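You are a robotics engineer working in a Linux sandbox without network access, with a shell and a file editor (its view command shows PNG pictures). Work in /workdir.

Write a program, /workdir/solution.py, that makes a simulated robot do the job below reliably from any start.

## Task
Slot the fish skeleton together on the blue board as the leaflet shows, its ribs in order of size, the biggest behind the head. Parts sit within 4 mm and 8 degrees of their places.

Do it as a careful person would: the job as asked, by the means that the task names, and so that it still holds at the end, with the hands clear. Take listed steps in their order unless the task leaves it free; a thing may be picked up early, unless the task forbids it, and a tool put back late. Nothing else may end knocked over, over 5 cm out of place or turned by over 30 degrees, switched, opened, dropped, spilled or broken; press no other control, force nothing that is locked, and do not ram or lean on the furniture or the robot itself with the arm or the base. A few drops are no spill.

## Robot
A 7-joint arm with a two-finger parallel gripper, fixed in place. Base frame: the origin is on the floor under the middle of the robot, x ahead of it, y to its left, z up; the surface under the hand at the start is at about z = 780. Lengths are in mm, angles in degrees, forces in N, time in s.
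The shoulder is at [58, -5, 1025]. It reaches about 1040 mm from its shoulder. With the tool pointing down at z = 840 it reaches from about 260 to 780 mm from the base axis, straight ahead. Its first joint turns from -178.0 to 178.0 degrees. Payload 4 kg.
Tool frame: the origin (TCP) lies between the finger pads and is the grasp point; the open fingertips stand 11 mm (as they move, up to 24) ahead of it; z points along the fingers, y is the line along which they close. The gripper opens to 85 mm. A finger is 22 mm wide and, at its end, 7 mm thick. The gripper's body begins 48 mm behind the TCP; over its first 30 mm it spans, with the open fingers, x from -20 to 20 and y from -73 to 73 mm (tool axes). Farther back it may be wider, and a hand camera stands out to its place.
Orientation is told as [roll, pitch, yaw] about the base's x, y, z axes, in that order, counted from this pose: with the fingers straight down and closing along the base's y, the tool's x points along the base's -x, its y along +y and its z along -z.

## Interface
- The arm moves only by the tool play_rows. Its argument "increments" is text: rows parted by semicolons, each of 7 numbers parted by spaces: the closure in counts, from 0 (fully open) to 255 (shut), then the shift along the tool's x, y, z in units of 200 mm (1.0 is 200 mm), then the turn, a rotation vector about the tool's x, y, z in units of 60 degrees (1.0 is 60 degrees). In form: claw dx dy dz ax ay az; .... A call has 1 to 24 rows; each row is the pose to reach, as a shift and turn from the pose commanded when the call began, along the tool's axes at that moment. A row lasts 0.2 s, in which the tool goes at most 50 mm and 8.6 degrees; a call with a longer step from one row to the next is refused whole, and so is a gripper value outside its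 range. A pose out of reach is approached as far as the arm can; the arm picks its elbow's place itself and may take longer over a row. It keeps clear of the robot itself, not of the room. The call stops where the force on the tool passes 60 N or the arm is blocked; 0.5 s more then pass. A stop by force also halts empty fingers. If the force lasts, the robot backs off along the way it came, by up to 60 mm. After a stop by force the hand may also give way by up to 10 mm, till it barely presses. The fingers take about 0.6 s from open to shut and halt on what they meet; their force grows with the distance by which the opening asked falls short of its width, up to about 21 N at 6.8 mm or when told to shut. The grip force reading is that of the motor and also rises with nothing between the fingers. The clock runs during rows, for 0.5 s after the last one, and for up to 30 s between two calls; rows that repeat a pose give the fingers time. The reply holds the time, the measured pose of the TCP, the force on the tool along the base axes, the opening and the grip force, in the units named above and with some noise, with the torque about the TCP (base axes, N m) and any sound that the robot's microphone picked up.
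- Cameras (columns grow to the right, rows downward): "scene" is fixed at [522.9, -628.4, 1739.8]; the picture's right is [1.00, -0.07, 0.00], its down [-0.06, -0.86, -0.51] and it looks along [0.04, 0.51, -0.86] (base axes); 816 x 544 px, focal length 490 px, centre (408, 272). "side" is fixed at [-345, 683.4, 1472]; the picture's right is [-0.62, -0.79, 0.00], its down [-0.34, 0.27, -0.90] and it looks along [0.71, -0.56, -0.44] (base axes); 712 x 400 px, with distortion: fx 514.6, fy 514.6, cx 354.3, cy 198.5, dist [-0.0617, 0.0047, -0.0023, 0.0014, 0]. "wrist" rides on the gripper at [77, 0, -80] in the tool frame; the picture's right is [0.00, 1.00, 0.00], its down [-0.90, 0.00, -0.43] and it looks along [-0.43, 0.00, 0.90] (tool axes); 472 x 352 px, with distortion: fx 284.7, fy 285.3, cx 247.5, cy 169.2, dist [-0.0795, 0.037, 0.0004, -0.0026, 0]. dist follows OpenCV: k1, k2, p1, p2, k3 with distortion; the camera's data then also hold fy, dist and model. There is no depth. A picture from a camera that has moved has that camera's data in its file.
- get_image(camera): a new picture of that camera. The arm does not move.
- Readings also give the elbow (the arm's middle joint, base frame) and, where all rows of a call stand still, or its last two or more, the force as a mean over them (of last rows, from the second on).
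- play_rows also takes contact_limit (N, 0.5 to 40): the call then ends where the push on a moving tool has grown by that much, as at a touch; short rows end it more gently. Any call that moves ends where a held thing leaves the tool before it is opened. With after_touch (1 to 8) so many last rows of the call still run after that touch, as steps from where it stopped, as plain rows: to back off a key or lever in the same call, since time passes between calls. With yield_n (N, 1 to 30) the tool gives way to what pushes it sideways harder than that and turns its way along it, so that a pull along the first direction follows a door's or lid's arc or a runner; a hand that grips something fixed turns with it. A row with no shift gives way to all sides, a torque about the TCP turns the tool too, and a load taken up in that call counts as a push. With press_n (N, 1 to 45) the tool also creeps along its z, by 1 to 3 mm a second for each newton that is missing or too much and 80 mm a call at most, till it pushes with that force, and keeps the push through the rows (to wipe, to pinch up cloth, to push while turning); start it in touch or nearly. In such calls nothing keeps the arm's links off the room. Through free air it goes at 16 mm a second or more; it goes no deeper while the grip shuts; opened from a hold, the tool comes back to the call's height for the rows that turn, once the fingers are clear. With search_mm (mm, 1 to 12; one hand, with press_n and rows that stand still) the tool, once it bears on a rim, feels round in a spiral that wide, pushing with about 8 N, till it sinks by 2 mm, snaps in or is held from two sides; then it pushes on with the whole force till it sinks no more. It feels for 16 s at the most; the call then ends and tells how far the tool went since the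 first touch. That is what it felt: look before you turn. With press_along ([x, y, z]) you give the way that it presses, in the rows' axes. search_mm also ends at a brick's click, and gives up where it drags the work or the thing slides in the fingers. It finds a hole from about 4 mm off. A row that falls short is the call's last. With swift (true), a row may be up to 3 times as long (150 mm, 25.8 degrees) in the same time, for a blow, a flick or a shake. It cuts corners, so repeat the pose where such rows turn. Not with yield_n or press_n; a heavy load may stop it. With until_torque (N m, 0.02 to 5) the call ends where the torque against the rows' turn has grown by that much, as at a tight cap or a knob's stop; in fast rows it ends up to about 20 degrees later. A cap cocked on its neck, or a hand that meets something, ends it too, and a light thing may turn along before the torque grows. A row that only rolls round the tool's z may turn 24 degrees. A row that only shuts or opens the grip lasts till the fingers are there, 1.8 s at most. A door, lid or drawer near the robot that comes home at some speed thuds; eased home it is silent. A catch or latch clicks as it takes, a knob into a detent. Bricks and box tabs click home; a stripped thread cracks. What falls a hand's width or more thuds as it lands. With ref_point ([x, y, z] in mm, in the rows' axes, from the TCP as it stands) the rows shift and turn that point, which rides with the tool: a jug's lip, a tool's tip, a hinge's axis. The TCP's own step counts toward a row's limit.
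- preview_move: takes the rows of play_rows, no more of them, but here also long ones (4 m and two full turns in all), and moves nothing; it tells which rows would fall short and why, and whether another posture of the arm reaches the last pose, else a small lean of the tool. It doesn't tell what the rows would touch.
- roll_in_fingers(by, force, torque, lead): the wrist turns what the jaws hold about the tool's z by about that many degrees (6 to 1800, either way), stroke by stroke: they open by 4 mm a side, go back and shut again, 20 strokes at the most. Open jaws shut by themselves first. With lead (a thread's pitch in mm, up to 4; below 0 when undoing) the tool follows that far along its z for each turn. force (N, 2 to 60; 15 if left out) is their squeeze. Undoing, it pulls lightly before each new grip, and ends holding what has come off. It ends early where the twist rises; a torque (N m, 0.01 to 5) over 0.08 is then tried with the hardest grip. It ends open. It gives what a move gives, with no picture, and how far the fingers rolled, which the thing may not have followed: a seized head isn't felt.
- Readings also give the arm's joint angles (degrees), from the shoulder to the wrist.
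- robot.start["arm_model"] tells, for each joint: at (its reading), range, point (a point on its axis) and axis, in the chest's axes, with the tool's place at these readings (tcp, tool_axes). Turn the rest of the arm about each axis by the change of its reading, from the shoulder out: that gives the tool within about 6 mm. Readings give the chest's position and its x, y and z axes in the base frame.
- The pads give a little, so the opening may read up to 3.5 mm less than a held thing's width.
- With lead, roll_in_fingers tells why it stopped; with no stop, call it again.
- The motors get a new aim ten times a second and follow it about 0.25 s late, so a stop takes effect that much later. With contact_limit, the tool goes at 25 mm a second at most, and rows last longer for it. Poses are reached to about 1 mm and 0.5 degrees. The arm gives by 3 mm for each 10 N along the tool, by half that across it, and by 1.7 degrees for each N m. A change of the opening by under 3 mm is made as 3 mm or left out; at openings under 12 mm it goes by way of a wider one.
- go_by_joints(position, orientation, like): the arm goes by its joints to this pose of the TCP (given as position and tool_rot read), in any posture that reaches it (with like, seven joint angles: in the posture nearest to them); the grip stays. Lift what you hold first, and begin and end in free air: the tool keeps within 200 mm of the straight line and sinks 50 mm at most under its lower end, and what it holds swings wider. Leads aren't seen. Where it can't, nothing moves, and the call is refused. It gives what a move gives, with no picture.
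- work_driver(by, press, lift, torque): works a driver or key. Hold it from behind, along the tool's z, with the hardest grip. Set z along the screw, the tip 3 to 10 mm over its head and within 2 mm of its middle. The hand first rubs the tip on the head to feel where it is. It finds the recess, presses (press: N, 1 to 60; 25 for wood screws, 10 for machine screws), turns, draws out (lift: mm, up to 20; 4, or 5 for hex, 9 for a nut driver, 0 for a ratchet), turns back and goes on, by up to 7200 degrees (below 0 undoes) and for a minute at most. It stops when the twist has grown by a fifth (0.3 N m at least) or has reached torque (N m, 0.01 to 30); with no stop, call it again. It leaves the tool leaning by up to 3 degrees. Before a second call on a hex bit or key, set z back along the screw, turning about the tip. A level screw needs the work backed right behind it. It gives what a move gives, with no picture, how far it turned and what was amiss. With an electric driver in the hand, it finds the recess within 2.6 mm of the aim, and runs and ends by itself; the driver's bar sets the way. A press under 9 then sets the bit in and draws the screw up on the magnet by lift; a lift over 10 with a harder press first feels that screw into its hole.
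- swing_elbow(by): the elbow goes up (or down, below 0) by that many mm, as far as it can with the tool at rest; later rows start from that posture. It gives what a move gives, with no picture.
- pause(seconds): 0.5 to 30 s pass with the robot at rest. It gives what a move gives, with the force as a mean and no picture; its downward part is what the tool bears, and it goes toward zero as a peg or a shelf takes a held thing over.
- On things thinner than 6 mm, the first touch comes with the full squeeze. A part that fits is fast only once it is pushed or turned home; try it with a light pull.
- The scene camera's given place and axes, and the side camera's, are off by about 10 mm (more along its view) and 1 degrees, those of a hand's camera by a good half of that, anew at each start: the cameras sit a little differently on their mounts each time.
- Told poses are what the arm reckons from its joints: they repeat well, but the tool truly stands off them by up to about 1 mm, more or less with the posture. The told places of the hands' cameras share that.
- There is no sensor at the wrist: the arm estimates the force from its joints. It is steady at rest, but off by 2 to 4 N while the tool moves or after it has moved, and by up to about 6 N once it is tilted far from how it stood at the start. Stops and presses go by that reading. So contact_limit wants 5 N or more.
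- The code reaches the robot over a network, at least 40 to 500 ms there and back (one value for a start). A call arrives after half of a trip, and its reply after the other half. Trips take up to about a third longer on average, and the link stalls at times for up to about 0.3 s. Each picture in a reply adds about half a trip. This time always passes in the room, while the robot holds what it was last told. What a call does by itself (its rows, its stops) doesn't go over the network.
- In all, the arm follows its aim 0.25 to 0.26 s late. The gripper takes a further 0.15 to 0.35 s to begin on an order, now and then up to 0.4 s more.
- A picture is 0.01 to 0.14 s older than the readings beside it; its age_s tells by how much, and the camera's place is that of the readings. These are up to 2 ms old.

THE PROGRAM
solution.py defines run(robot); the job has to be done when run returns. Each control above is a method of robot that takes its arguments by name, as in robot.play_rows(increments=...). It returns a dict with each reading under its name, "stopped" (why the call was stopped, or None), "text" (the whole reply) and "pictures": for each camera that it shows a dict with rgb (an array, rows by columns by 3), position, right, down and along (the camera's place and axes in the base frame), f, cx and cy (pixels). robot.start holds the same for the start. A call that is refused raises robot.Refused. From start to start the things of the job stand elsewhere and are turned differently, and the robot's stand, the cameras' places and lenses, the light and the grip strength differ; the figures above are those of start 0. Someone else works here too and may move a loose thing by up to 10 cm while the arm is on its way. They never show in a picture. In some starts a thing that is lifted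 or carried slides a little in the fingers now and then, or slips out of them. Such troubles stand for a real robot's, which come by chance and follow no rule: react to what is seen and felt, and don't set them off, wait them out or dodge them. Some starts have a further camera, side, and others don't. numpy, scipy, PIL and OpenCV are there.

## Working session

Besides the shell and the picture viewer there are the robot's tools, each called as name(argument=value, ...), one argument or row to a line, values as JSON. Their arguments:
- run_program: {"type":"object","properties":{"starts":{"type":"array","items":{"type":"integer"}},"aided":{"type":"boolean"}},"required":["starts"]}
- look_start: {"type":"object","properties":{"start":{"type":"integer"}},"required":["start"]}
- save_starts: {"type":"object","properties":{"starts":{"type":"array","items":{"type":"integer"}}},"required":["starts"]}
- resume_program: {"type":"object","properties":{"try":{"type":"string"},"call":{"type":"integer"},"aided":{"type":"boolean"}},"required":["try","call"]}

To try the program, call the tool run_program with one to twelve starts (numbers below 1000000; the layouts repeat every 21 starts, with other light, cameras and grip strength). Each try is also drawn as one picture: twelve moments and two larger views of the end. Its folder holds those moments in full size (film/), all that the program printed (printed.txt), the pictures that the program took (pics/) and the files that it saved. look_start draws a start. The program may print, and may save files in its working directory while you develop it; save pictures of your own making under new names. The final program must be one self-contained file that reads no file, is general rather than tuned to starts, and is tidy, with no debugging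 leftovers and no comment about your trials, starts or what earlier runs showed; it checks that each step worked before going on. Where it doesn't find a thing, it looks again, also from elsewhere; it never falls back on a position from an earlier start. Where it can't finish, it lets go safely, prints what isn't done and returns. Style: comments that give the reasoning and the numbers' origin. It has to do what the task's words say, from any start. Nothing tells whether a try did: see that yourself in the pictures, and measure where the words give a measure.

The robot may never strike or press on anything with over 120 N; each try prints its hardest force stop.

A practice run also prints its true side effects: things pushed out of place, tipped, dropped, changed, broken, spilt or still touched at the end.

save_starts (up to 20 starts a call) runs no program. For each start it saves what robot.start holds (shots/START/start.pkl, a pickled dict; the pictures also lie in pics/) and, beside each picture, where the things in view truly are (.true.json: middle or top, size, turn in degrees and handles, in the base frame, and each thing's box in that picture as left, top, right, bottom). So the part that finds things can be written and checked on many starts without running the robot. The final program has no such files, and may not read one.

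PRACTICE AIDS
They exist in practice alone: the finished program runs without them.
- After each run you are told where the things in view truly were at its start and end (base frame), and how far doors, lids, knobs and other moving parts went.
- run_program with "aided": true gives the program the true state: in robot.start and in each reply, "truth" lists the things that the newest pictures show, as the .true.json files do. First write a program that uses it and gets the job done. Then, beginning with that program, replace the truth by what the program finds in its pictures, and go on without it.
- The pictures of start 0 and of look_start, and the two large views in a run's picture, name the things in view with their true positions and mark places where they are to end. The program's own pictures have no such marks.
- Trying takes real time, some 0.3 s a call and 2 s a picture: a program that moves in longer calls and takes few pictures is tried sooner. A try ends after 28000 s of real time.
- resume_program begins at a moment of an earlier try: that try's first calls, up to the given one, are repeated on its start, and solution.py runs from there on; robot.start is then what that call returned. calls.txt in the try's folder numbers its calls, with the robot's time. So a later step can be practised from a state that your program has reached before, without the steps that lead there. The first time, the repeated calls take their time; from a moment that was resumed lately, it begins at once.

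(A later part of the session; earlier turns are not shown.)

View /workdir/pics/m0.png

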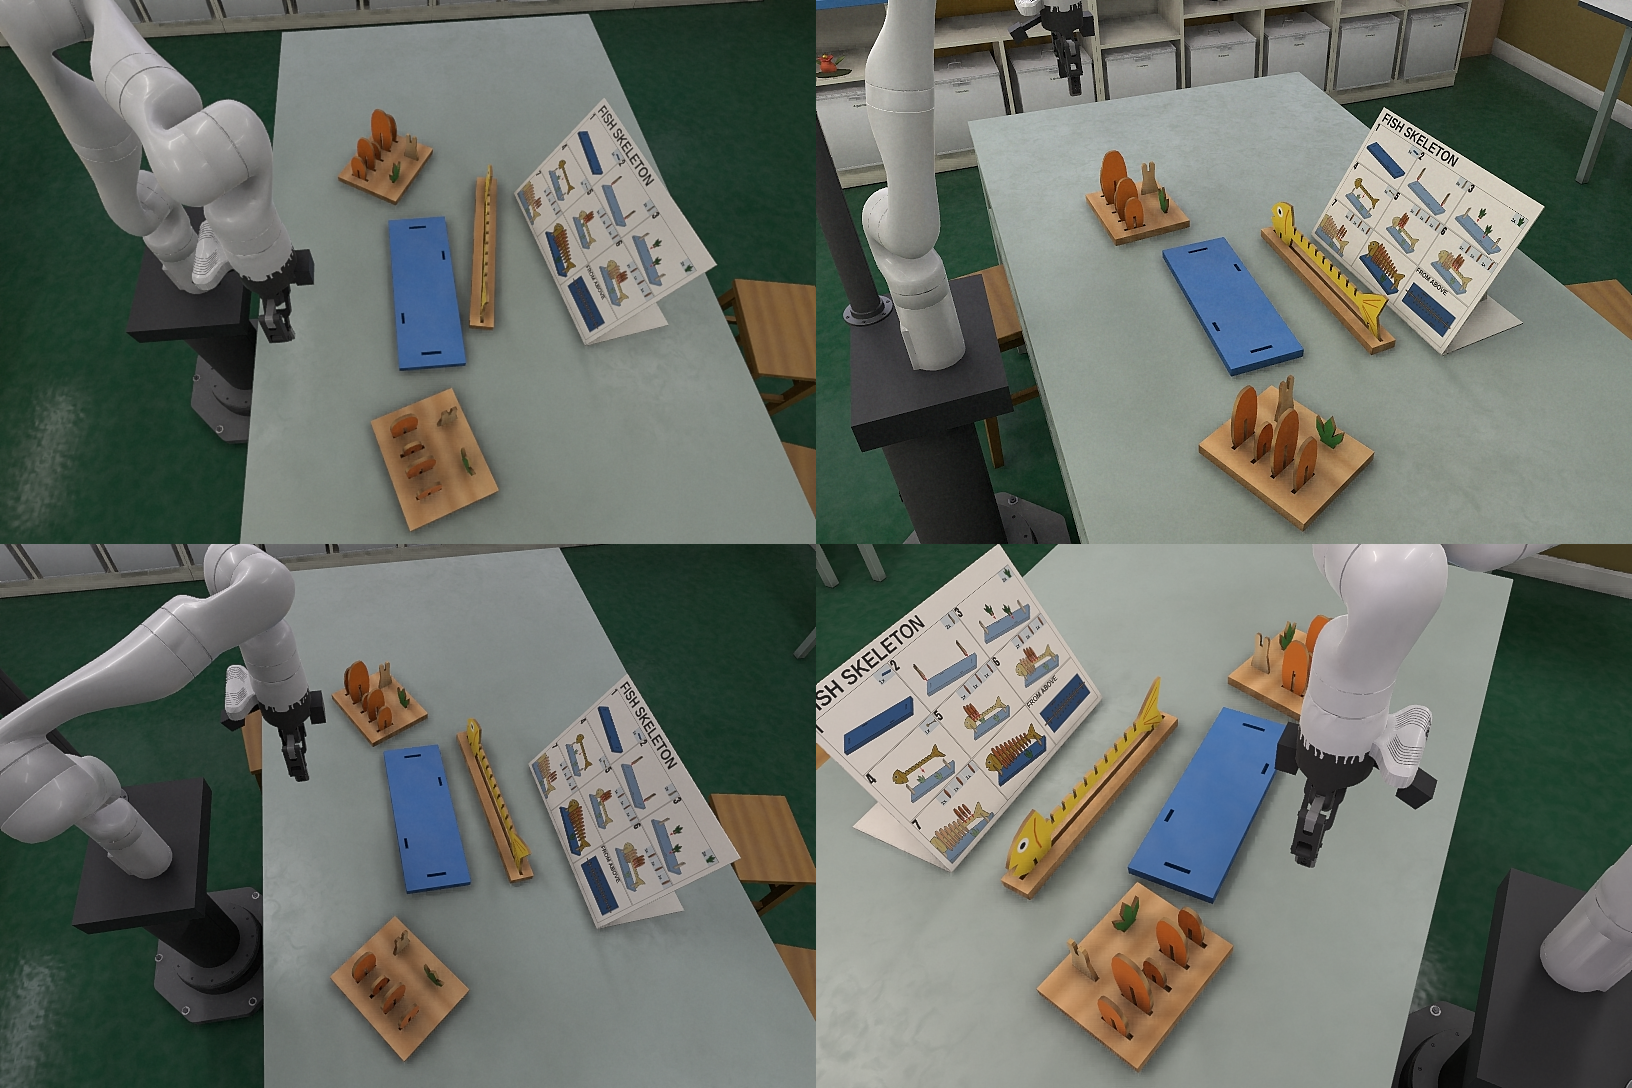

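View /workdir/pics/m2.png

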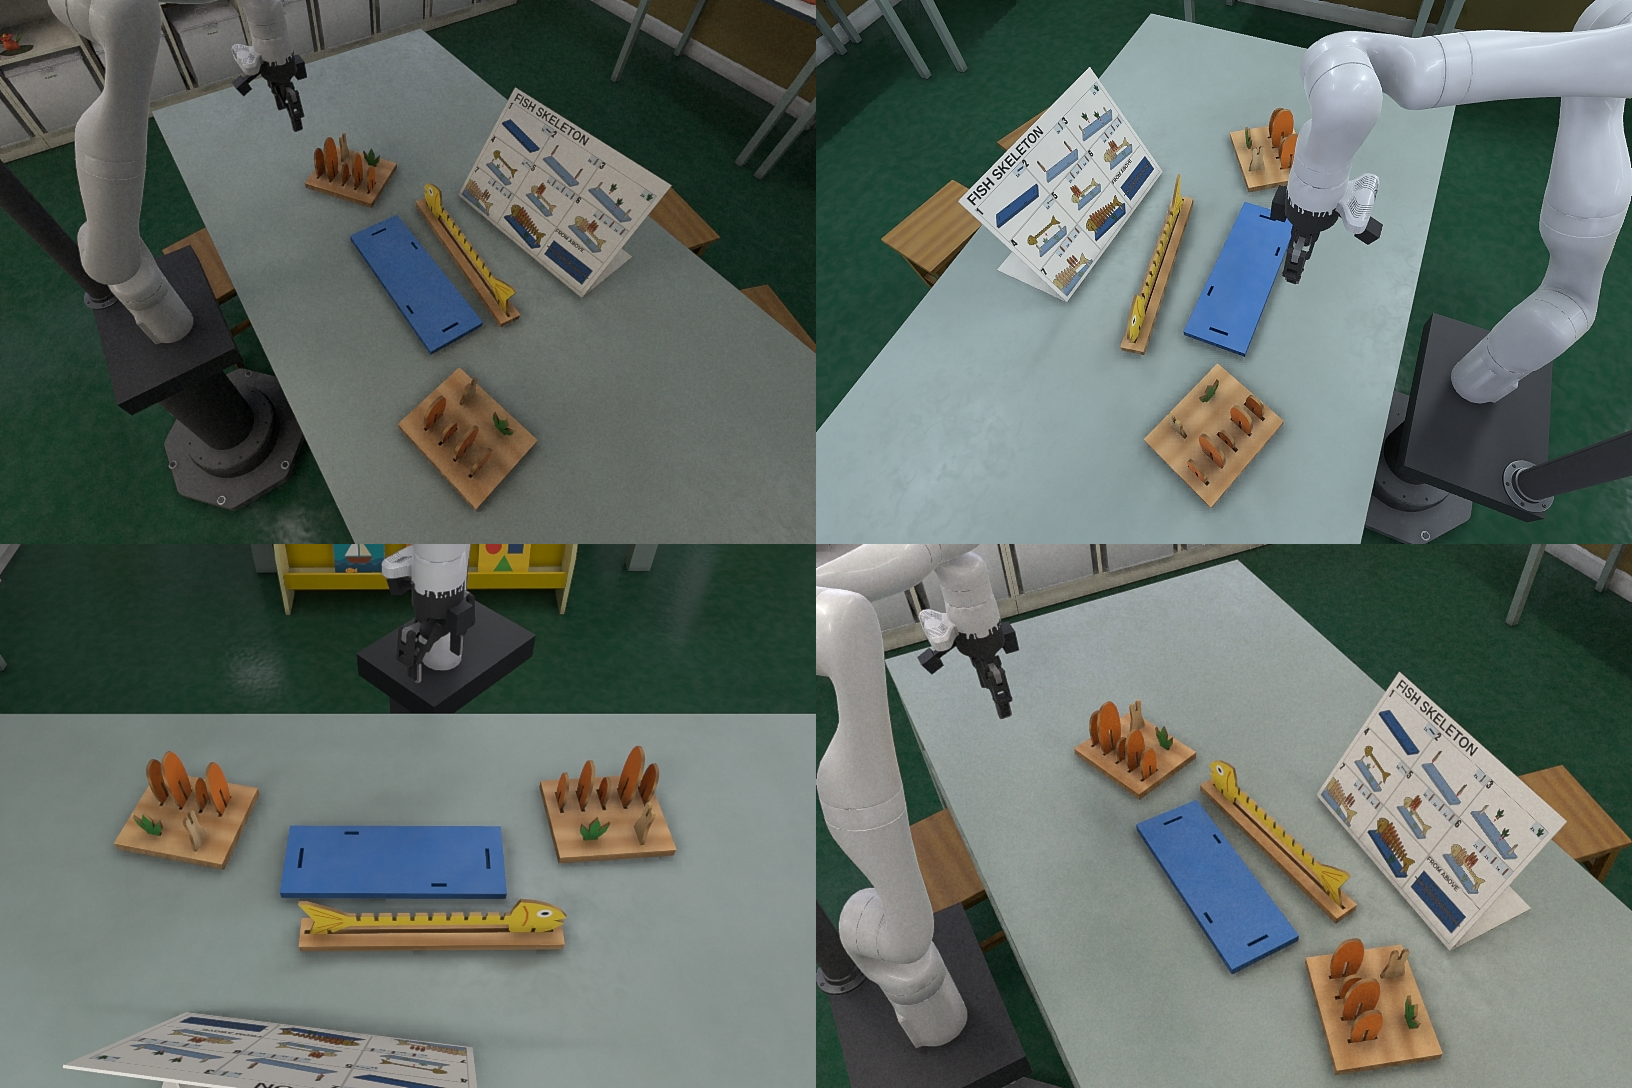

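View /workdir/pics/m3.png

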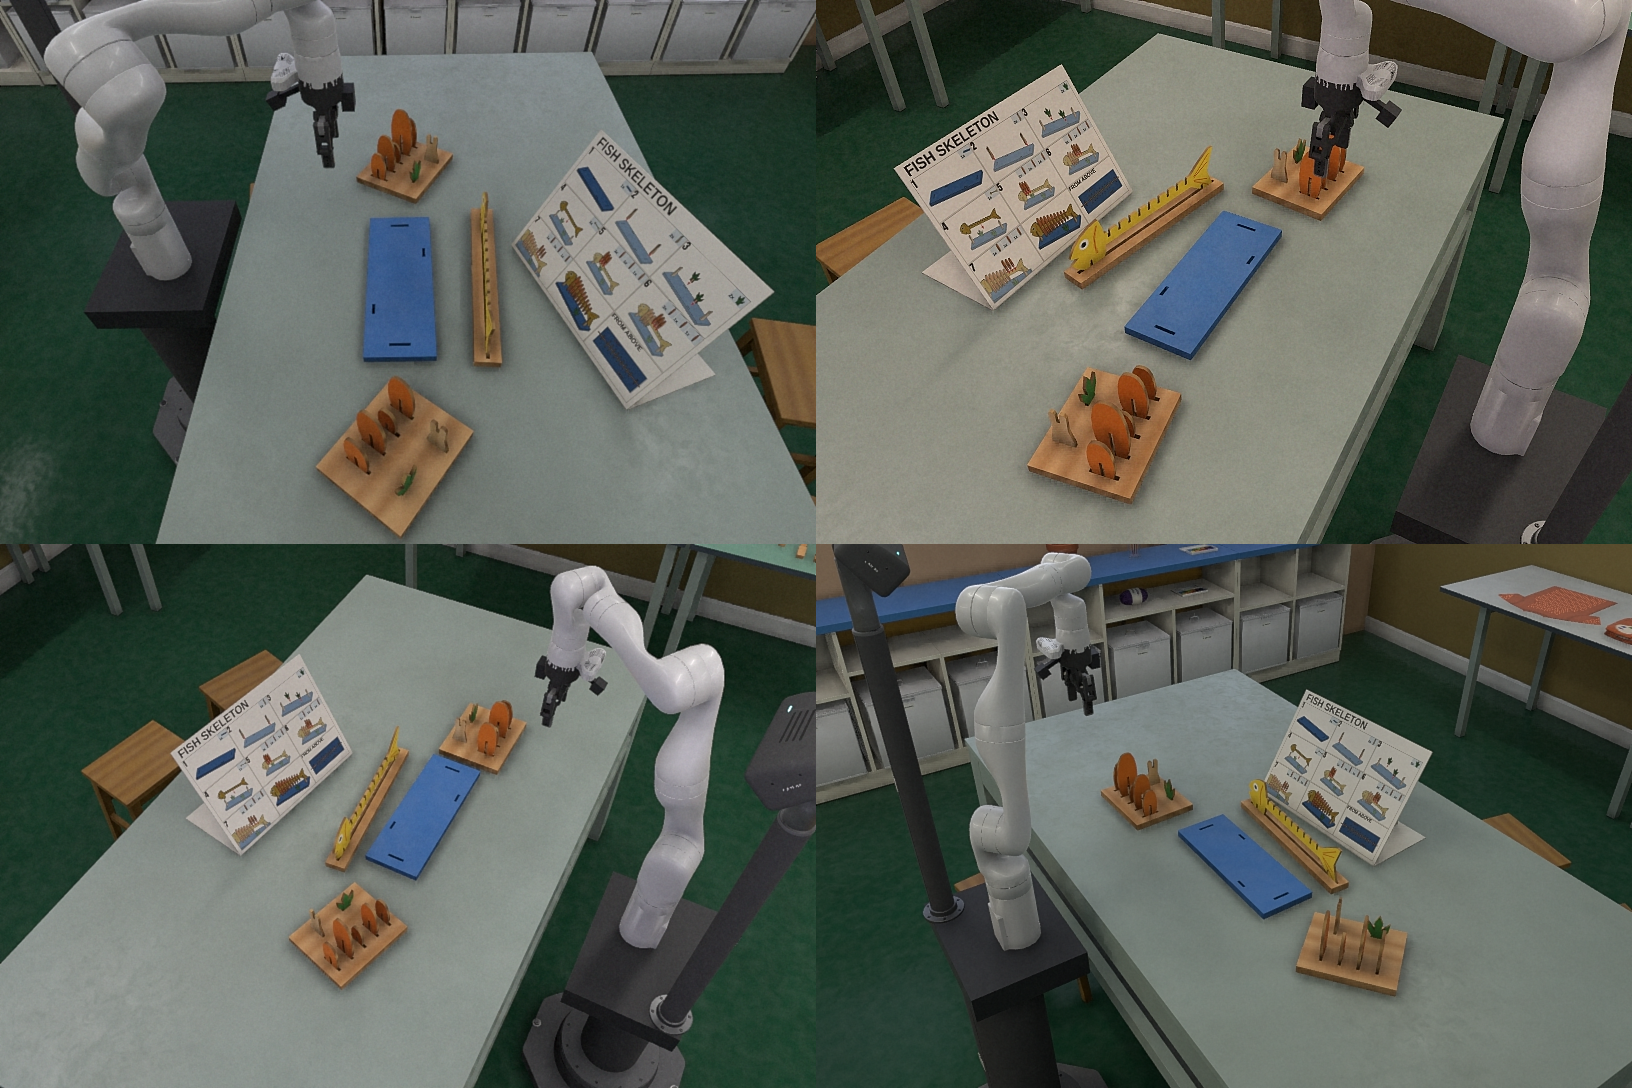

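save_starts(
  starts=[20,21,22,23,31,42,43,52],
)

```text
shots/20: start.pkl, pics/000_scene.true.json, pics/000_wrist.true.json, pics/000_side.true.json
shots/21: start.pkl, pics/000_scene.true.json, pics/000_wrist.true.json, pics/000_side.true.json
shots/22: start.pkl, pics/000_scene.true.json, pics/000_wrist.true.json, pics/000_side.true.json
shots/23: start.pkl, pics/000_scene.true.json, pics/000_wrist.true.json, pics/000_side.true.json
shots/31: start.pkl, pics/000_scene.true.json, pics/000_wrist.true.json, pics/000_side.true.json
shots/42: start.pkl, pics/000_scene.true.json, pics/000_wrist.true.json, pics/000_side.true.json
shots/43: start.pkl, pics/000_scene.true.json, pics/000_wrist.true.json, pics/000_side.true.json
shots/52: start.pkl, pics/000_scene.true.json, pics/000_wrist.true.json, pics/000_side.true.json
```

```bash
cd /workdir; cat > solution.py <<'E'
import numpy as np, pickle, time
from scipy.spatial.transform import Rotation as Rot
R0=np.diag([-1.,1,-1])
def Rof(rpy): return Rot.from_euler('xyz',rpy,degrees=True).as_matrix()@R0
CAM=np.array([77.,0,-80]); ALONG=np.array([-0.4305,0,0.9026])
class Arm:
    def __init__(s,robot):
        s.r=robot; s.claw=0; s.take(robot.start); s.shots=[]
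    def take(s,o):
        s.o=o; s.p=np.array(o['position'],float); s.R=Rof(o['tool_rot']); return o
    def move(s,p,R,claw=None,step=40,**kw):
        if claw is not None: s.claw=claw
        while True:
            d=s.R.T@(np.array(p)-s.p); rv=Rot.from_matrix(s.R.T@R).as_rotvec(degrees=True)
            n=max(1,int(np.ceil(max(np.linalg.norm(d)/step,np.linalg.norm(rv)/7))))
            rows=[[s.claw,*(d*k/n/200),*(rv*k/n/60)] for k in range(1,min(n,24)+1)]
            t=time.time()
            o=s.take(s.r.play_rows(increments=';'.join('%d '%r[0]+' '.join('%.5f'%v for v in r[1:]) for r in rows),**kw))
            print('move',np.round(p,1),'->',o['position'],o['tool_rot'],o['stopped'],list(o['pictures']),'%.1fs'%(time.time()-t),o['time_s'])
            if n<=24 or o['stopped']: return o
    def look(s,tgt,dist,rpy,name):
        R=Rof(rpy); p=np.array(tgt,float)-R@ALONG*dist-R@CAM
        s.move(p,R)
        o=s.r.get_image(camera='wrist'); s.shots.append((name,o))
def run(robot):
    a=Arm(robot)
    print(robot.start.keys()); print(robot.start['truth'])
    o=a.move(a.p+[0,0,30],a.R); print(o['text']); print(o.keys())
    print(robot.preview_move(increments='0 -2.6 0 1 0 0 0'))
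    a.look([582,-100,798],330,[0,0,0],'board')
    a.look([940,-20,900],330,[0,-25,0],'leaf')
    a.look([733,-2,840],260,[0,-20,-11],'bb')
    a.look([753,100,840],190,[0,-20,-11],'bbhead')
    a.look([733,-2,840],190,[0,-20,-11],'bbmid')
    a.look([708,-130,840],190,[0,-20,-11],'bbtail')
    a.look([520,270,830],300,[0,0,-33],'blockA')
    a.look([520,270,830],260,[0,-15,10],'blockA2')
    a.look([563,-455,830],300,[0,0,18],'blockB')
    a.look([563,-455,830],260,[0,-15,-30],'blockB2')
    a.look([597,-397,830],190,[0,-20,-72],'prop')
    a.look([516,-410,830],200,[0,-20,-72],'rib')
    pickle.dump(a.shots,open('shots.pkl','wb'))
E
```

```text
(no output)
```

run_program(
  starts=[0],
  aided=true,
)

```text
start 0: the program ran to its end; ended at 32 s after 26 calls; force stops 0; side effects: none; picture: runs/004_start0/film.png
truly, at the start (base frame, mm): fish backbone middle [733.0, -2.0, 838.0], turned -101.0 degrees; fish rib middle [535.0, 352.0, 833.0], turned -123.0 degrees; fish rib middle [514.0, 320.0, 855.0], turned -123.0 degrees; fish rib middle [493.0, 288.0, 819.0], turned -123.0 degrees; fish rib middle [472.0, 257.0, 842.0], turned -123.0 degrees; fish rib middle [451.0, 225.0, 828.0], turned -123.0 degrees; forked prop middle [586.0, 281.0, 829.0], turned -123.0 degrees; plywood seaweed middle [539.0, 210.0, 821.0], turned -123.0 degrees; fish rib middle [516.0, -410.0, 846.0], turned -72.0 degrees; fish rib middle [527.0, -446.0, 823.0], turned -72.0 degrees; fish rib middle [538.0, -482.0, 851.0], turned -72.0 degrees; fish rib middle [550.0, -519.0, 837.0], turned -72.0 degrees; forked prop middle [597.0, -397.0, 829.0], turned -72.0 degrees; plywood seaweed middle [623.0, -478.0, 821.0], turned -72.0 degrees; slotted block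 middle [563.0, -455.0, 789.0], turned -72.0 degrees; blue display board middle [582.0, -100.0, 789.0], turned -90.0 degrees
truly, at the end (base frame, mm): fish backbone middle [733.0, -2.0, 838.0], turned -101.0 degrees; fish rib middle [535.0, 352.0, 833.0], turned -123.0 degrees; fish rib middle [514.0, 320.0, 855.0], turned -123.0 degrees; fish rib middle [493.0, 288.0, 819.0], turned -123.0 degrees; fish rib middle [472.0, 257.0, 842.0], turned -123.0 degrees; fish rib middle [451.0, 225.0, 828.0], turned -123.0 degrees; forked prop middle [586.0, 281.0, 829.0], turned -123.0 degrees; plywood seaweed middle [539.0, 210.0, 821.0], turned -123.0 degrees; fish rib middle [516.0, -410.0, 846.0], turned -72.0 degrees; fish rib middle [527.0, -446.0, 823.0], turned -72.0 degrees; fish rib middle [538.0, -482.0, 851.0], turned -72.0 degrees; fish rib middle [550.0, -519.0, 837.0], turned -72.0 degrees; forked prop middle [597.0, -397.0, 829.0], turned -72.0 degrees; plywood seaweed middle [623.0, -478.0, 821.0], turned -72.0 degrees; slotted block middle [563.0, -455.0, 789.0], turned -72.0 degrees; blue display board middle [582.0, -100.0, 789.0], turned -90.0 degrees
me': 'fish rib', 'centre': [451.0, 225.0, 828.0], 'size': [6.0, 40.0, 86.0], 'yaw': -123.0, 'tilt': 0, 'foot_top_z': [785.0, 871.0]}, {'name': 'forked prop', 'centre': [586.0, 281.0, 829.0], 'size': [6.0, 40.0, 89.0], 'yaw': -123.0, 'tilt': 0, 'foot_top_z': [785.0, 874.0]}, {'name': 'plywood seaweed', 'centre': [539.0, 210.0, 821.0], 'size': [48.0, 6.0, 72.0], 'yaw': -123.0, 'tilt': 0, 'foot_top_z': [785.0, 857.0]}, {'name': 'fish rib', 'centre': [516.0, -410.0, 846.0], 'size': [6.0, 52.0, 122.0], 'yaw': -72.0, 'tilt': 0, 'foot_top_z': [785.0, 907.0]}, {'name': 'fish rib', 'centre': [527.0, -446.0, 823.0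], 'size': [6.0, 37.0, 77.0], 'yaw': -72.0, 'tilt': 0, 'foot_top_z': [785.0, 862.0]}, {'name': 'fish rib', 'centre': [538.0, -482.0, 851.0], 'size': [6.0, 55.0, 131.0], 'yaw': -72.0, 'tilt': 0, 'foot_top_z': [785.0, 916.0]}, {'name': 'fish rib', 'centre': [550.0, -519.0, 837.0], 'size': [6.0, 46.0, 104.0], 'yaw': -72.0, 'tilt': 0, 'foot_top_z': [785.0, 889.0]}, {'name': 'forked prop', 'centre': [597.0, -397.0, 829.0], 'size': [6.0, 40.0, 89.0], 'yaw': -72.0, 'tilt': 0, 'foot_top_z': [785.0, 874.0]}, {'name': 'plywood seaweed', 'centre': [623.0, -478.0, 821.0], 'size': [48.0, 6.0, 72.0], 'yaw': -72.0, 'tilt': 0, 'foot_top_z': [785.0, 857.0]}, {'name': 'slotted block', 'centre': [563.0, -455.0, 789.0], 'size': [200.0, 170.0, 18.0], 'yaw': -72.0, 'tilt': 0, 'foot_top_z': [780.0, 798.0]}], 'pictures': {}}
move [ 516.9 -100.  1015.9] -> [517.1, -100.8, 1016.5] [0.0, 0.0, 0.0] None [] 1.9s 4.3
move [ 789.   -20.  1069.9] -> [788.4, -19.5, 1069.3] [-0.1, -24.6, 0.0] None [] 1.3s 6.8
move [648.8  14.4 973.4] -> [649.3, 13.7, 973.6] [0.5, -20.5, -11.0] None [] 1.7s 8.9
move [717.9 106.8 924.3] -> [719.0, 107.1, 922.7] [-0.3, -19.9, -11.0] None [] 1.6s 11.4
move [697.9   4.8 924.3] -> [696.9, 5.7, 924.6] [0.0, -19.9, -10.9] None [] 1.1s 12.9
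move [ 672.9 -123.2  924.3] -> [673.3, -123.3, 924.1] [0.1, -20.0, -10.9] None [] 1.2s 14.6
move [ 476.3  298.4 1020.8] -> [525.5, 192.5, 995.2] [0.6, -5.3, -27.7] None [] 2.3s 17.8
move [447.3 257.2 970.4] -> [447.8, 256.5, 970.2] [0.4, -15.1, 10.0] None [] 2.3s 19.9
move [ 513.4 -471.1 1020.8] -> [513.8, -472.0, 1022.4] [-0.1, 0.0, 17.9] None [] 3.5s 25.0
move [ 499.1 -418.1  970.4] -> [499.6, -417.2, 971.1] [0.0, -15.1, -29.8] None [] 1.8s 27.5
move [ 585.9 -363.   914.3] -> [582.8, -364.7, 916.5] [-0.4, -19.9, -70.6] None [] 1.7s 30.0
move [ 502.7 -369.2  921.3] -> [502.8, -370.0, 920.6] [0.5, -20.2, -71.8] None [] 1.7s 31.5
```

```bash
cd /workdir; ls . runs/004_start0 runs/004_start0/pics; grep -v "^\[{" runs/004_start0/printed.txt | cut -c1-700 | head -30; cat runs/004_start0/calls.txt | cut -c1-150 | head -8
cat > mont.py <<'E'
import sys
from PIL import Image
out=sys.argv[1]; cols=int(sys.argv[2]); sc=float(sys.argv[3]); fs=sys.argv[4:]
ims=[Image.open(f).convert('RGB') for f in fs]
ims=[i.resize((int(i.width*sc),int(i.height*sc)),Image.LANCZOS) for i in ims]
w=max(i.width for i in ims);h=max(i.height for i in ims)
m=Image.new('RGB',(w*cols,h*((len(ims)+cols-1)//cols)))
for k,i in enumerate(ims): m.paste(i,((k%cols)*w,(k//cols)*h))
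m.save(out)
E
python3 mont.py pics/a.png 3 1.3 $(ls runs/004_start0/pics/*wrist.png | tail -12)
```

```text
.:
pics
runs
shots
solution.py
start0
tab.py

runs/004_start0:
calls.txt
film
film.png
pics
printed.txt
shots.pkl
solution.py

runs/004_start0/pics:
000_scene.json
000_scene.png
000_side.json
000_side.png
000_wrist.json
000_wrist.png
004_wrist.json
004_wrist.png
007_wrist.json
007_wrist.png
009_wrist.json
009_wrist.png
011_wrist.json
011_wrist.png
014_wrist.json
014_wrist.png
016_wrist.json
016_wrist.png
018_wrist.json
018_wrist.png
021_wrist.json
021_wrist.png
024_wrist.json
024_wrist.png
026_wrist.json
026_wrist.png
029_wrist.json
029_wrist.png
031_wrist.json
031_wrist.png
dict_keys(['stopped', 'text', 'time_s', 'position', 'tool_rot', 'wrist_force', 'moment', 'width', 'gripper_force', 'joint angles', 'elbow', 'chest position', 'chest axes', 'truth', 'pictures', 'arm_model'])
move [ 360.3 -285.5 1136.7] -> [360.2, -285.6, 1137.2] [0.0, 0.0, 0.0] None [] 1.0s 1.4
time_s: 1.4
position: [360.2, -285.6, 1137.2]
tool_rot: [0.0, 0.0, 0.0]
wrist_force: [1.9, 0.1, -0.3]
moment: [-0.07, 0.26, -0.12]
width: 85.1
gripper_force: 0.1
joint angles: [-25.7, 14.0, 24.8, 74.5, -5.8, 92.8, -130.4]
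elbow: [152.2, -51.1, 1431.9]
joints allow a turn about the tool's z of: [50.0, -320.0]
chest position: [-0.2, 0.1, 1024.7]
chest axes: [[1.0, 0.0, 0.0], [0.0, 1.0, 0.0], [0.0, 0.0, 1.0]]
dict_keys(['stopped', 'text', 'time_s', 'position', 'tool_rot', 'wrist_force', 'moment', 'width', 'gripper_force', 'joint angles', 'elbow', "joints allow a turn about the tool's z of", 'chest position', 'chest axes', 'truth', 'pictures'])
{'stopped': None, 'text': 'would fall short: row 1 (row 1: joint 4 at its end (1 is at the shoulder); short by 230.0 mm and 0.0 degrees; no clear posture reaches the last pose from here)', 'would fall short': 'row 1 (row 1: joint 4 at its end (1 is at the shoulder); short by 230.0 mm and 0.0 degrees; no clear posture reaches the last pose from here)', 'truth': [{'name': 'fish backbone', 'centre': [733.0, -2.0, 838.0], 'size': [397.0, 6.0, 106.0], 'yaw': -101.0, 'tilt': 0, 'foot_top_z': [785.0, 891.0]}, {'name': 'fish rib', 'centre': [535.0, 352.0, 833.0], 'size': [6.0, 43.0, 95.0], 'yaw': -123.0, 'tilt': 0, 'foot_top_z': [785.0, 880.0]}, {'name': 'fish rib', 'centre': [514.0, 320.0, 855.0], 
move [ 516.9 -100.  1015.9] -> [517.1, -100.8, 1016.5] [0.0, 0.0, 0.0] None [] 1.9s 4.3
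move [ 789.   -20.  1069.9] -> [788.4, -19.5, 1069.3] [-0.1, -24.6, 0.0] None [] 1.3s 6.8
move [648.8  14.4 973.4] -> [649.3, 13.7, 973.6] [0.5, -20.5, -11.0] None [] 1.7s 8.9
move [717.9 106.8 924.3] -> [719.0, 107.1, 922.7] [-0.3, -19.9, -11.0] None [] 1.6s 11.4
move [697.9   4.8 924.3] -> [696.9, 5.7, 924.6] [0.0, -19.9, -10.9] None [] 1.1s 12.9
move [ 672.9 -123.2  924.3] -> [673.3, -123.3, 924.1] [0.1, -20.0, -10.9] None [] 1.2s 14.6
move [ 476.3  298.4 1020.8] -> [525.5, 192.5, 995.2] [0.6, -5.3, -27.7] None [] 2.3s 17.8
move [447.3 257.2 970.4] -> [447.8, 256.5, 970.2] [0.4, -15.1, 10.0] None [] 2.3s 19.9
move [ 513.4 -471.1 1020.8] -> [513.8, -472.0, 1022.4] [-0.1, 0.0, 17.9] None [] 3.5s 25.0
move [ 499.1 -418.1  970.4] -> [499.6, -417.2, 971.1] [0.0, -15.1, -29.8] None [] 1.8s 27.5
move [ 585.9 -363.   914.3] -> [582.8, -364.7, 916.5] [-0.4, -19.9, -70.6] None [] 1.7s 30.0
move [ 502.7 -369.2  921.3] -> [502.8, -370.0, 920.6] [0.5, -20.2, -71.8] None [] 1.7s 31.5
1 1.4 s play_rows
2 1.5 s preview_move
3 4.3 s play_rows
4 4.5 s get_image
5 6.8 s play_rows
6 7.0 s get_image
7 8.9 s play_rows
8 9.0 s get_image
```

View /workdir/pics/a.png

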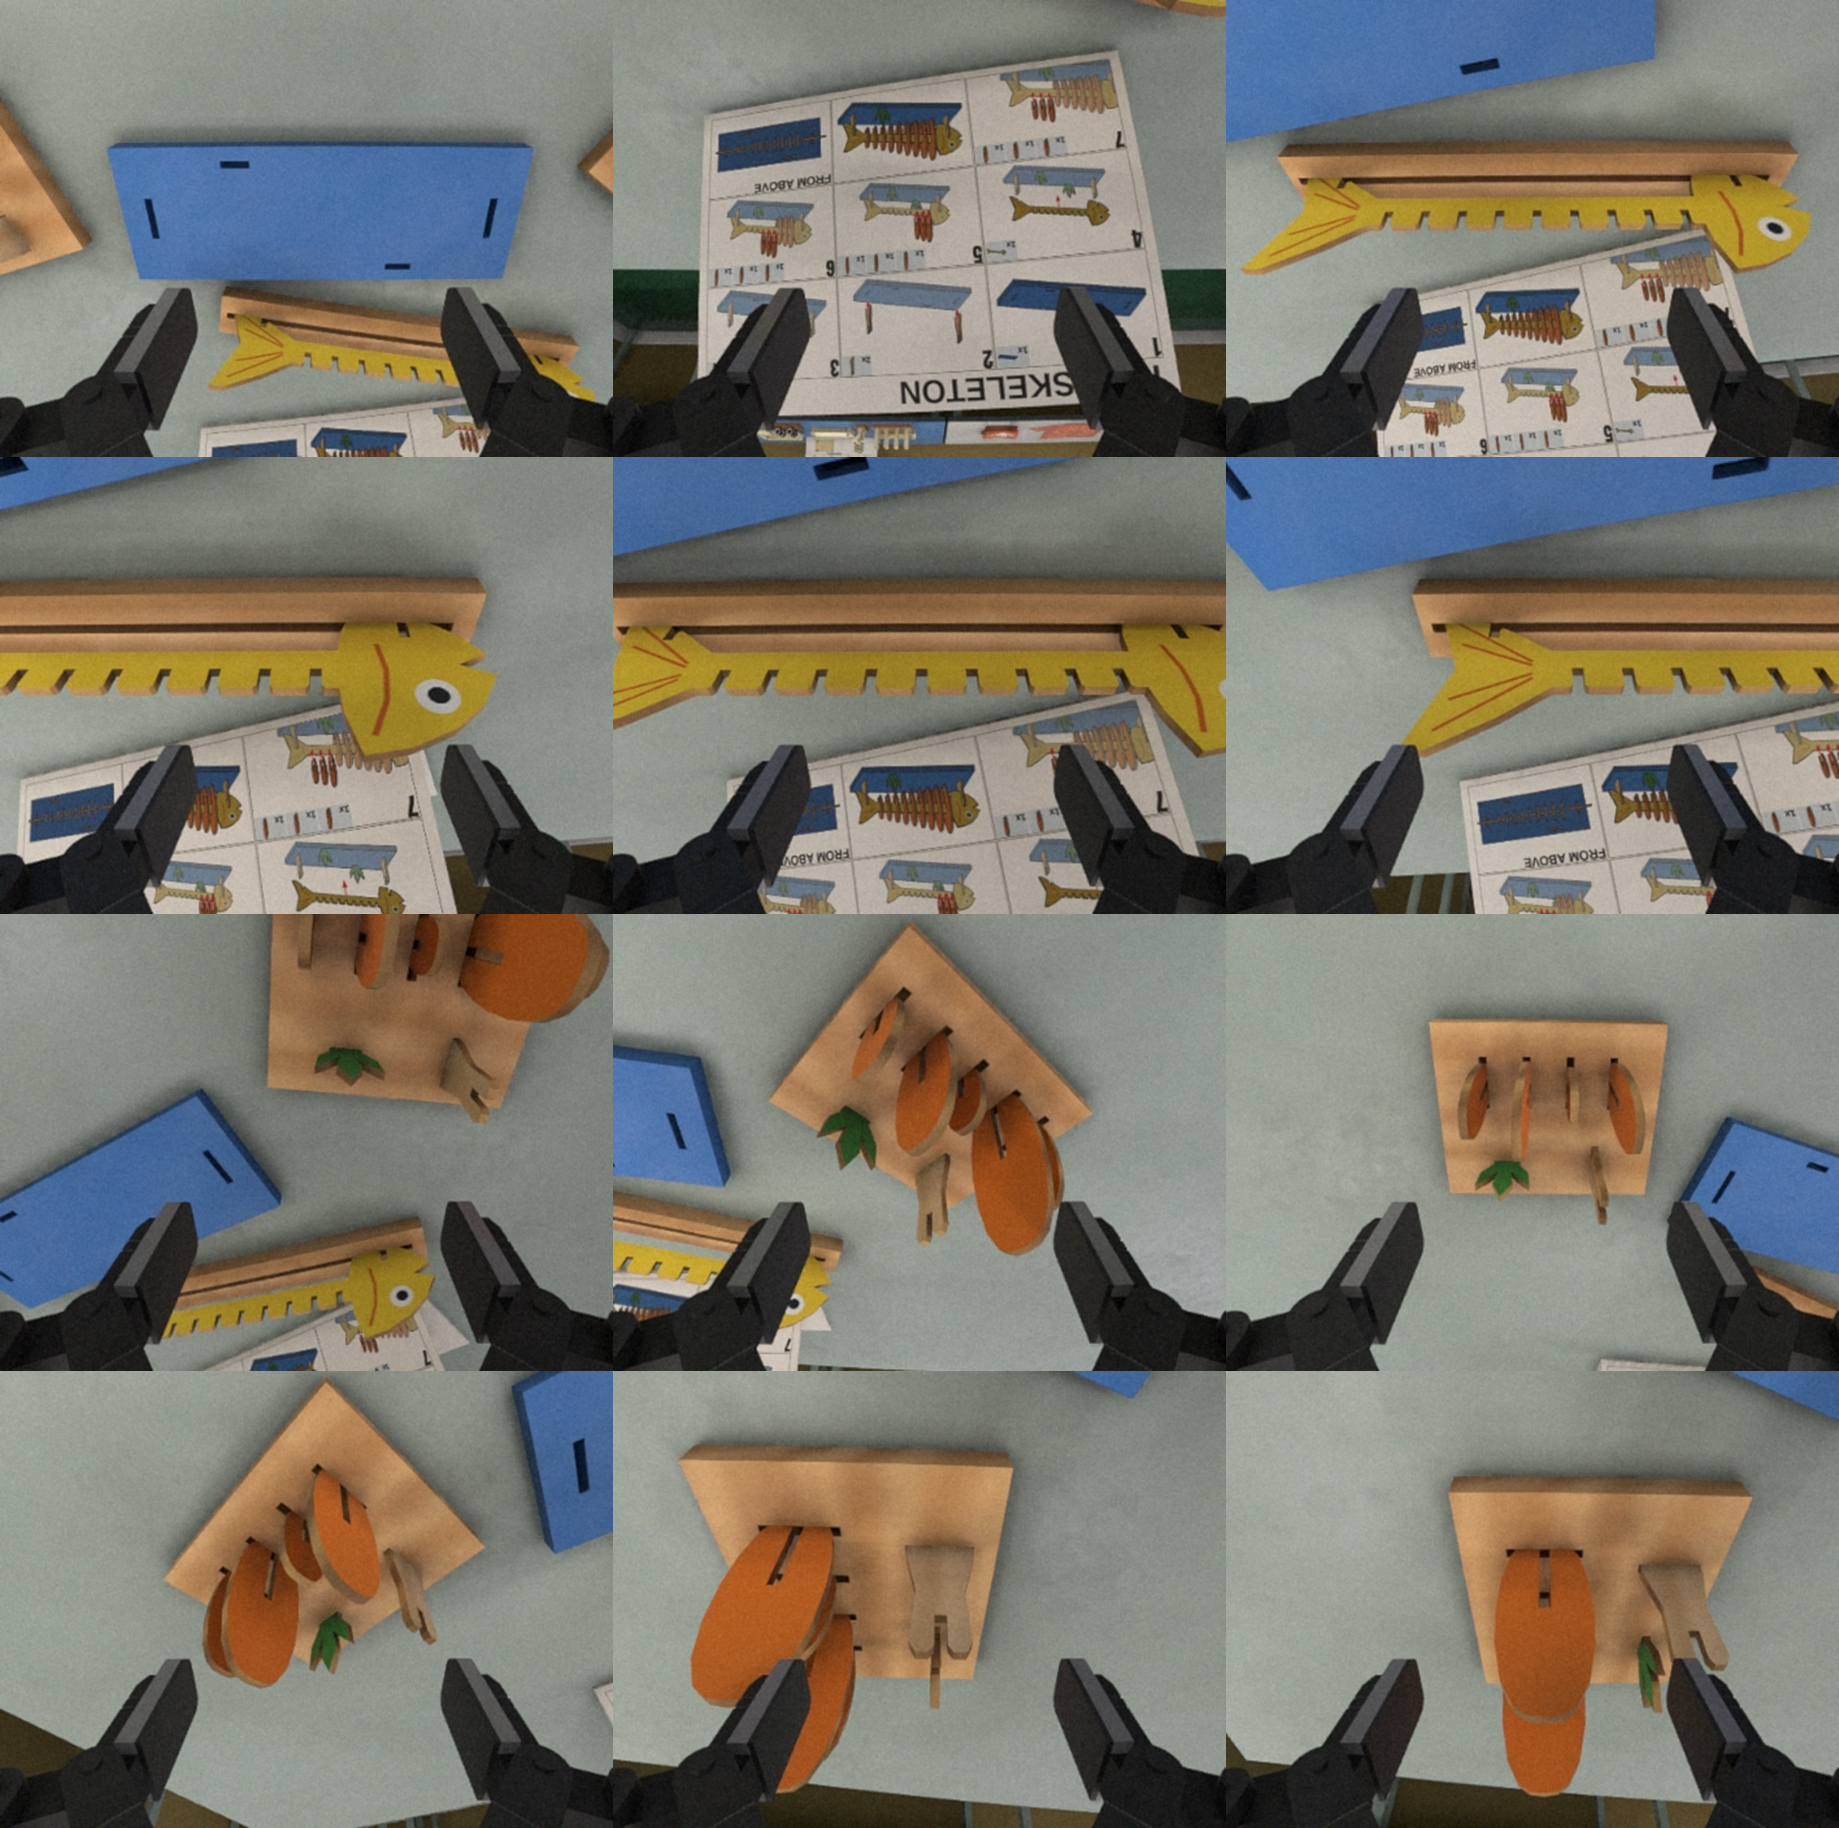

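```bash
cd /workdir; ls runs/004_start0/film; python3 -c "
from PIL import Image
im=Image.open('runs/004_start0/film.png'); print(im.size)
a=Image.open('runs/004_start0/pics/007_wrist.png').rotate(180).crop((30,20,420,330)).resize((1365,1085),Image.LANCZOS); a.save('pics/b.png')
"
```

```text
00_0s.png
01_7s.png
02_7s.png
03_13s.png
04_13s.png
05_18s.png
06_18s.png
07_25s.png
08_25s.png
09_30s.png
10_30s.png
11_32s.png
(1280, 1000)
```

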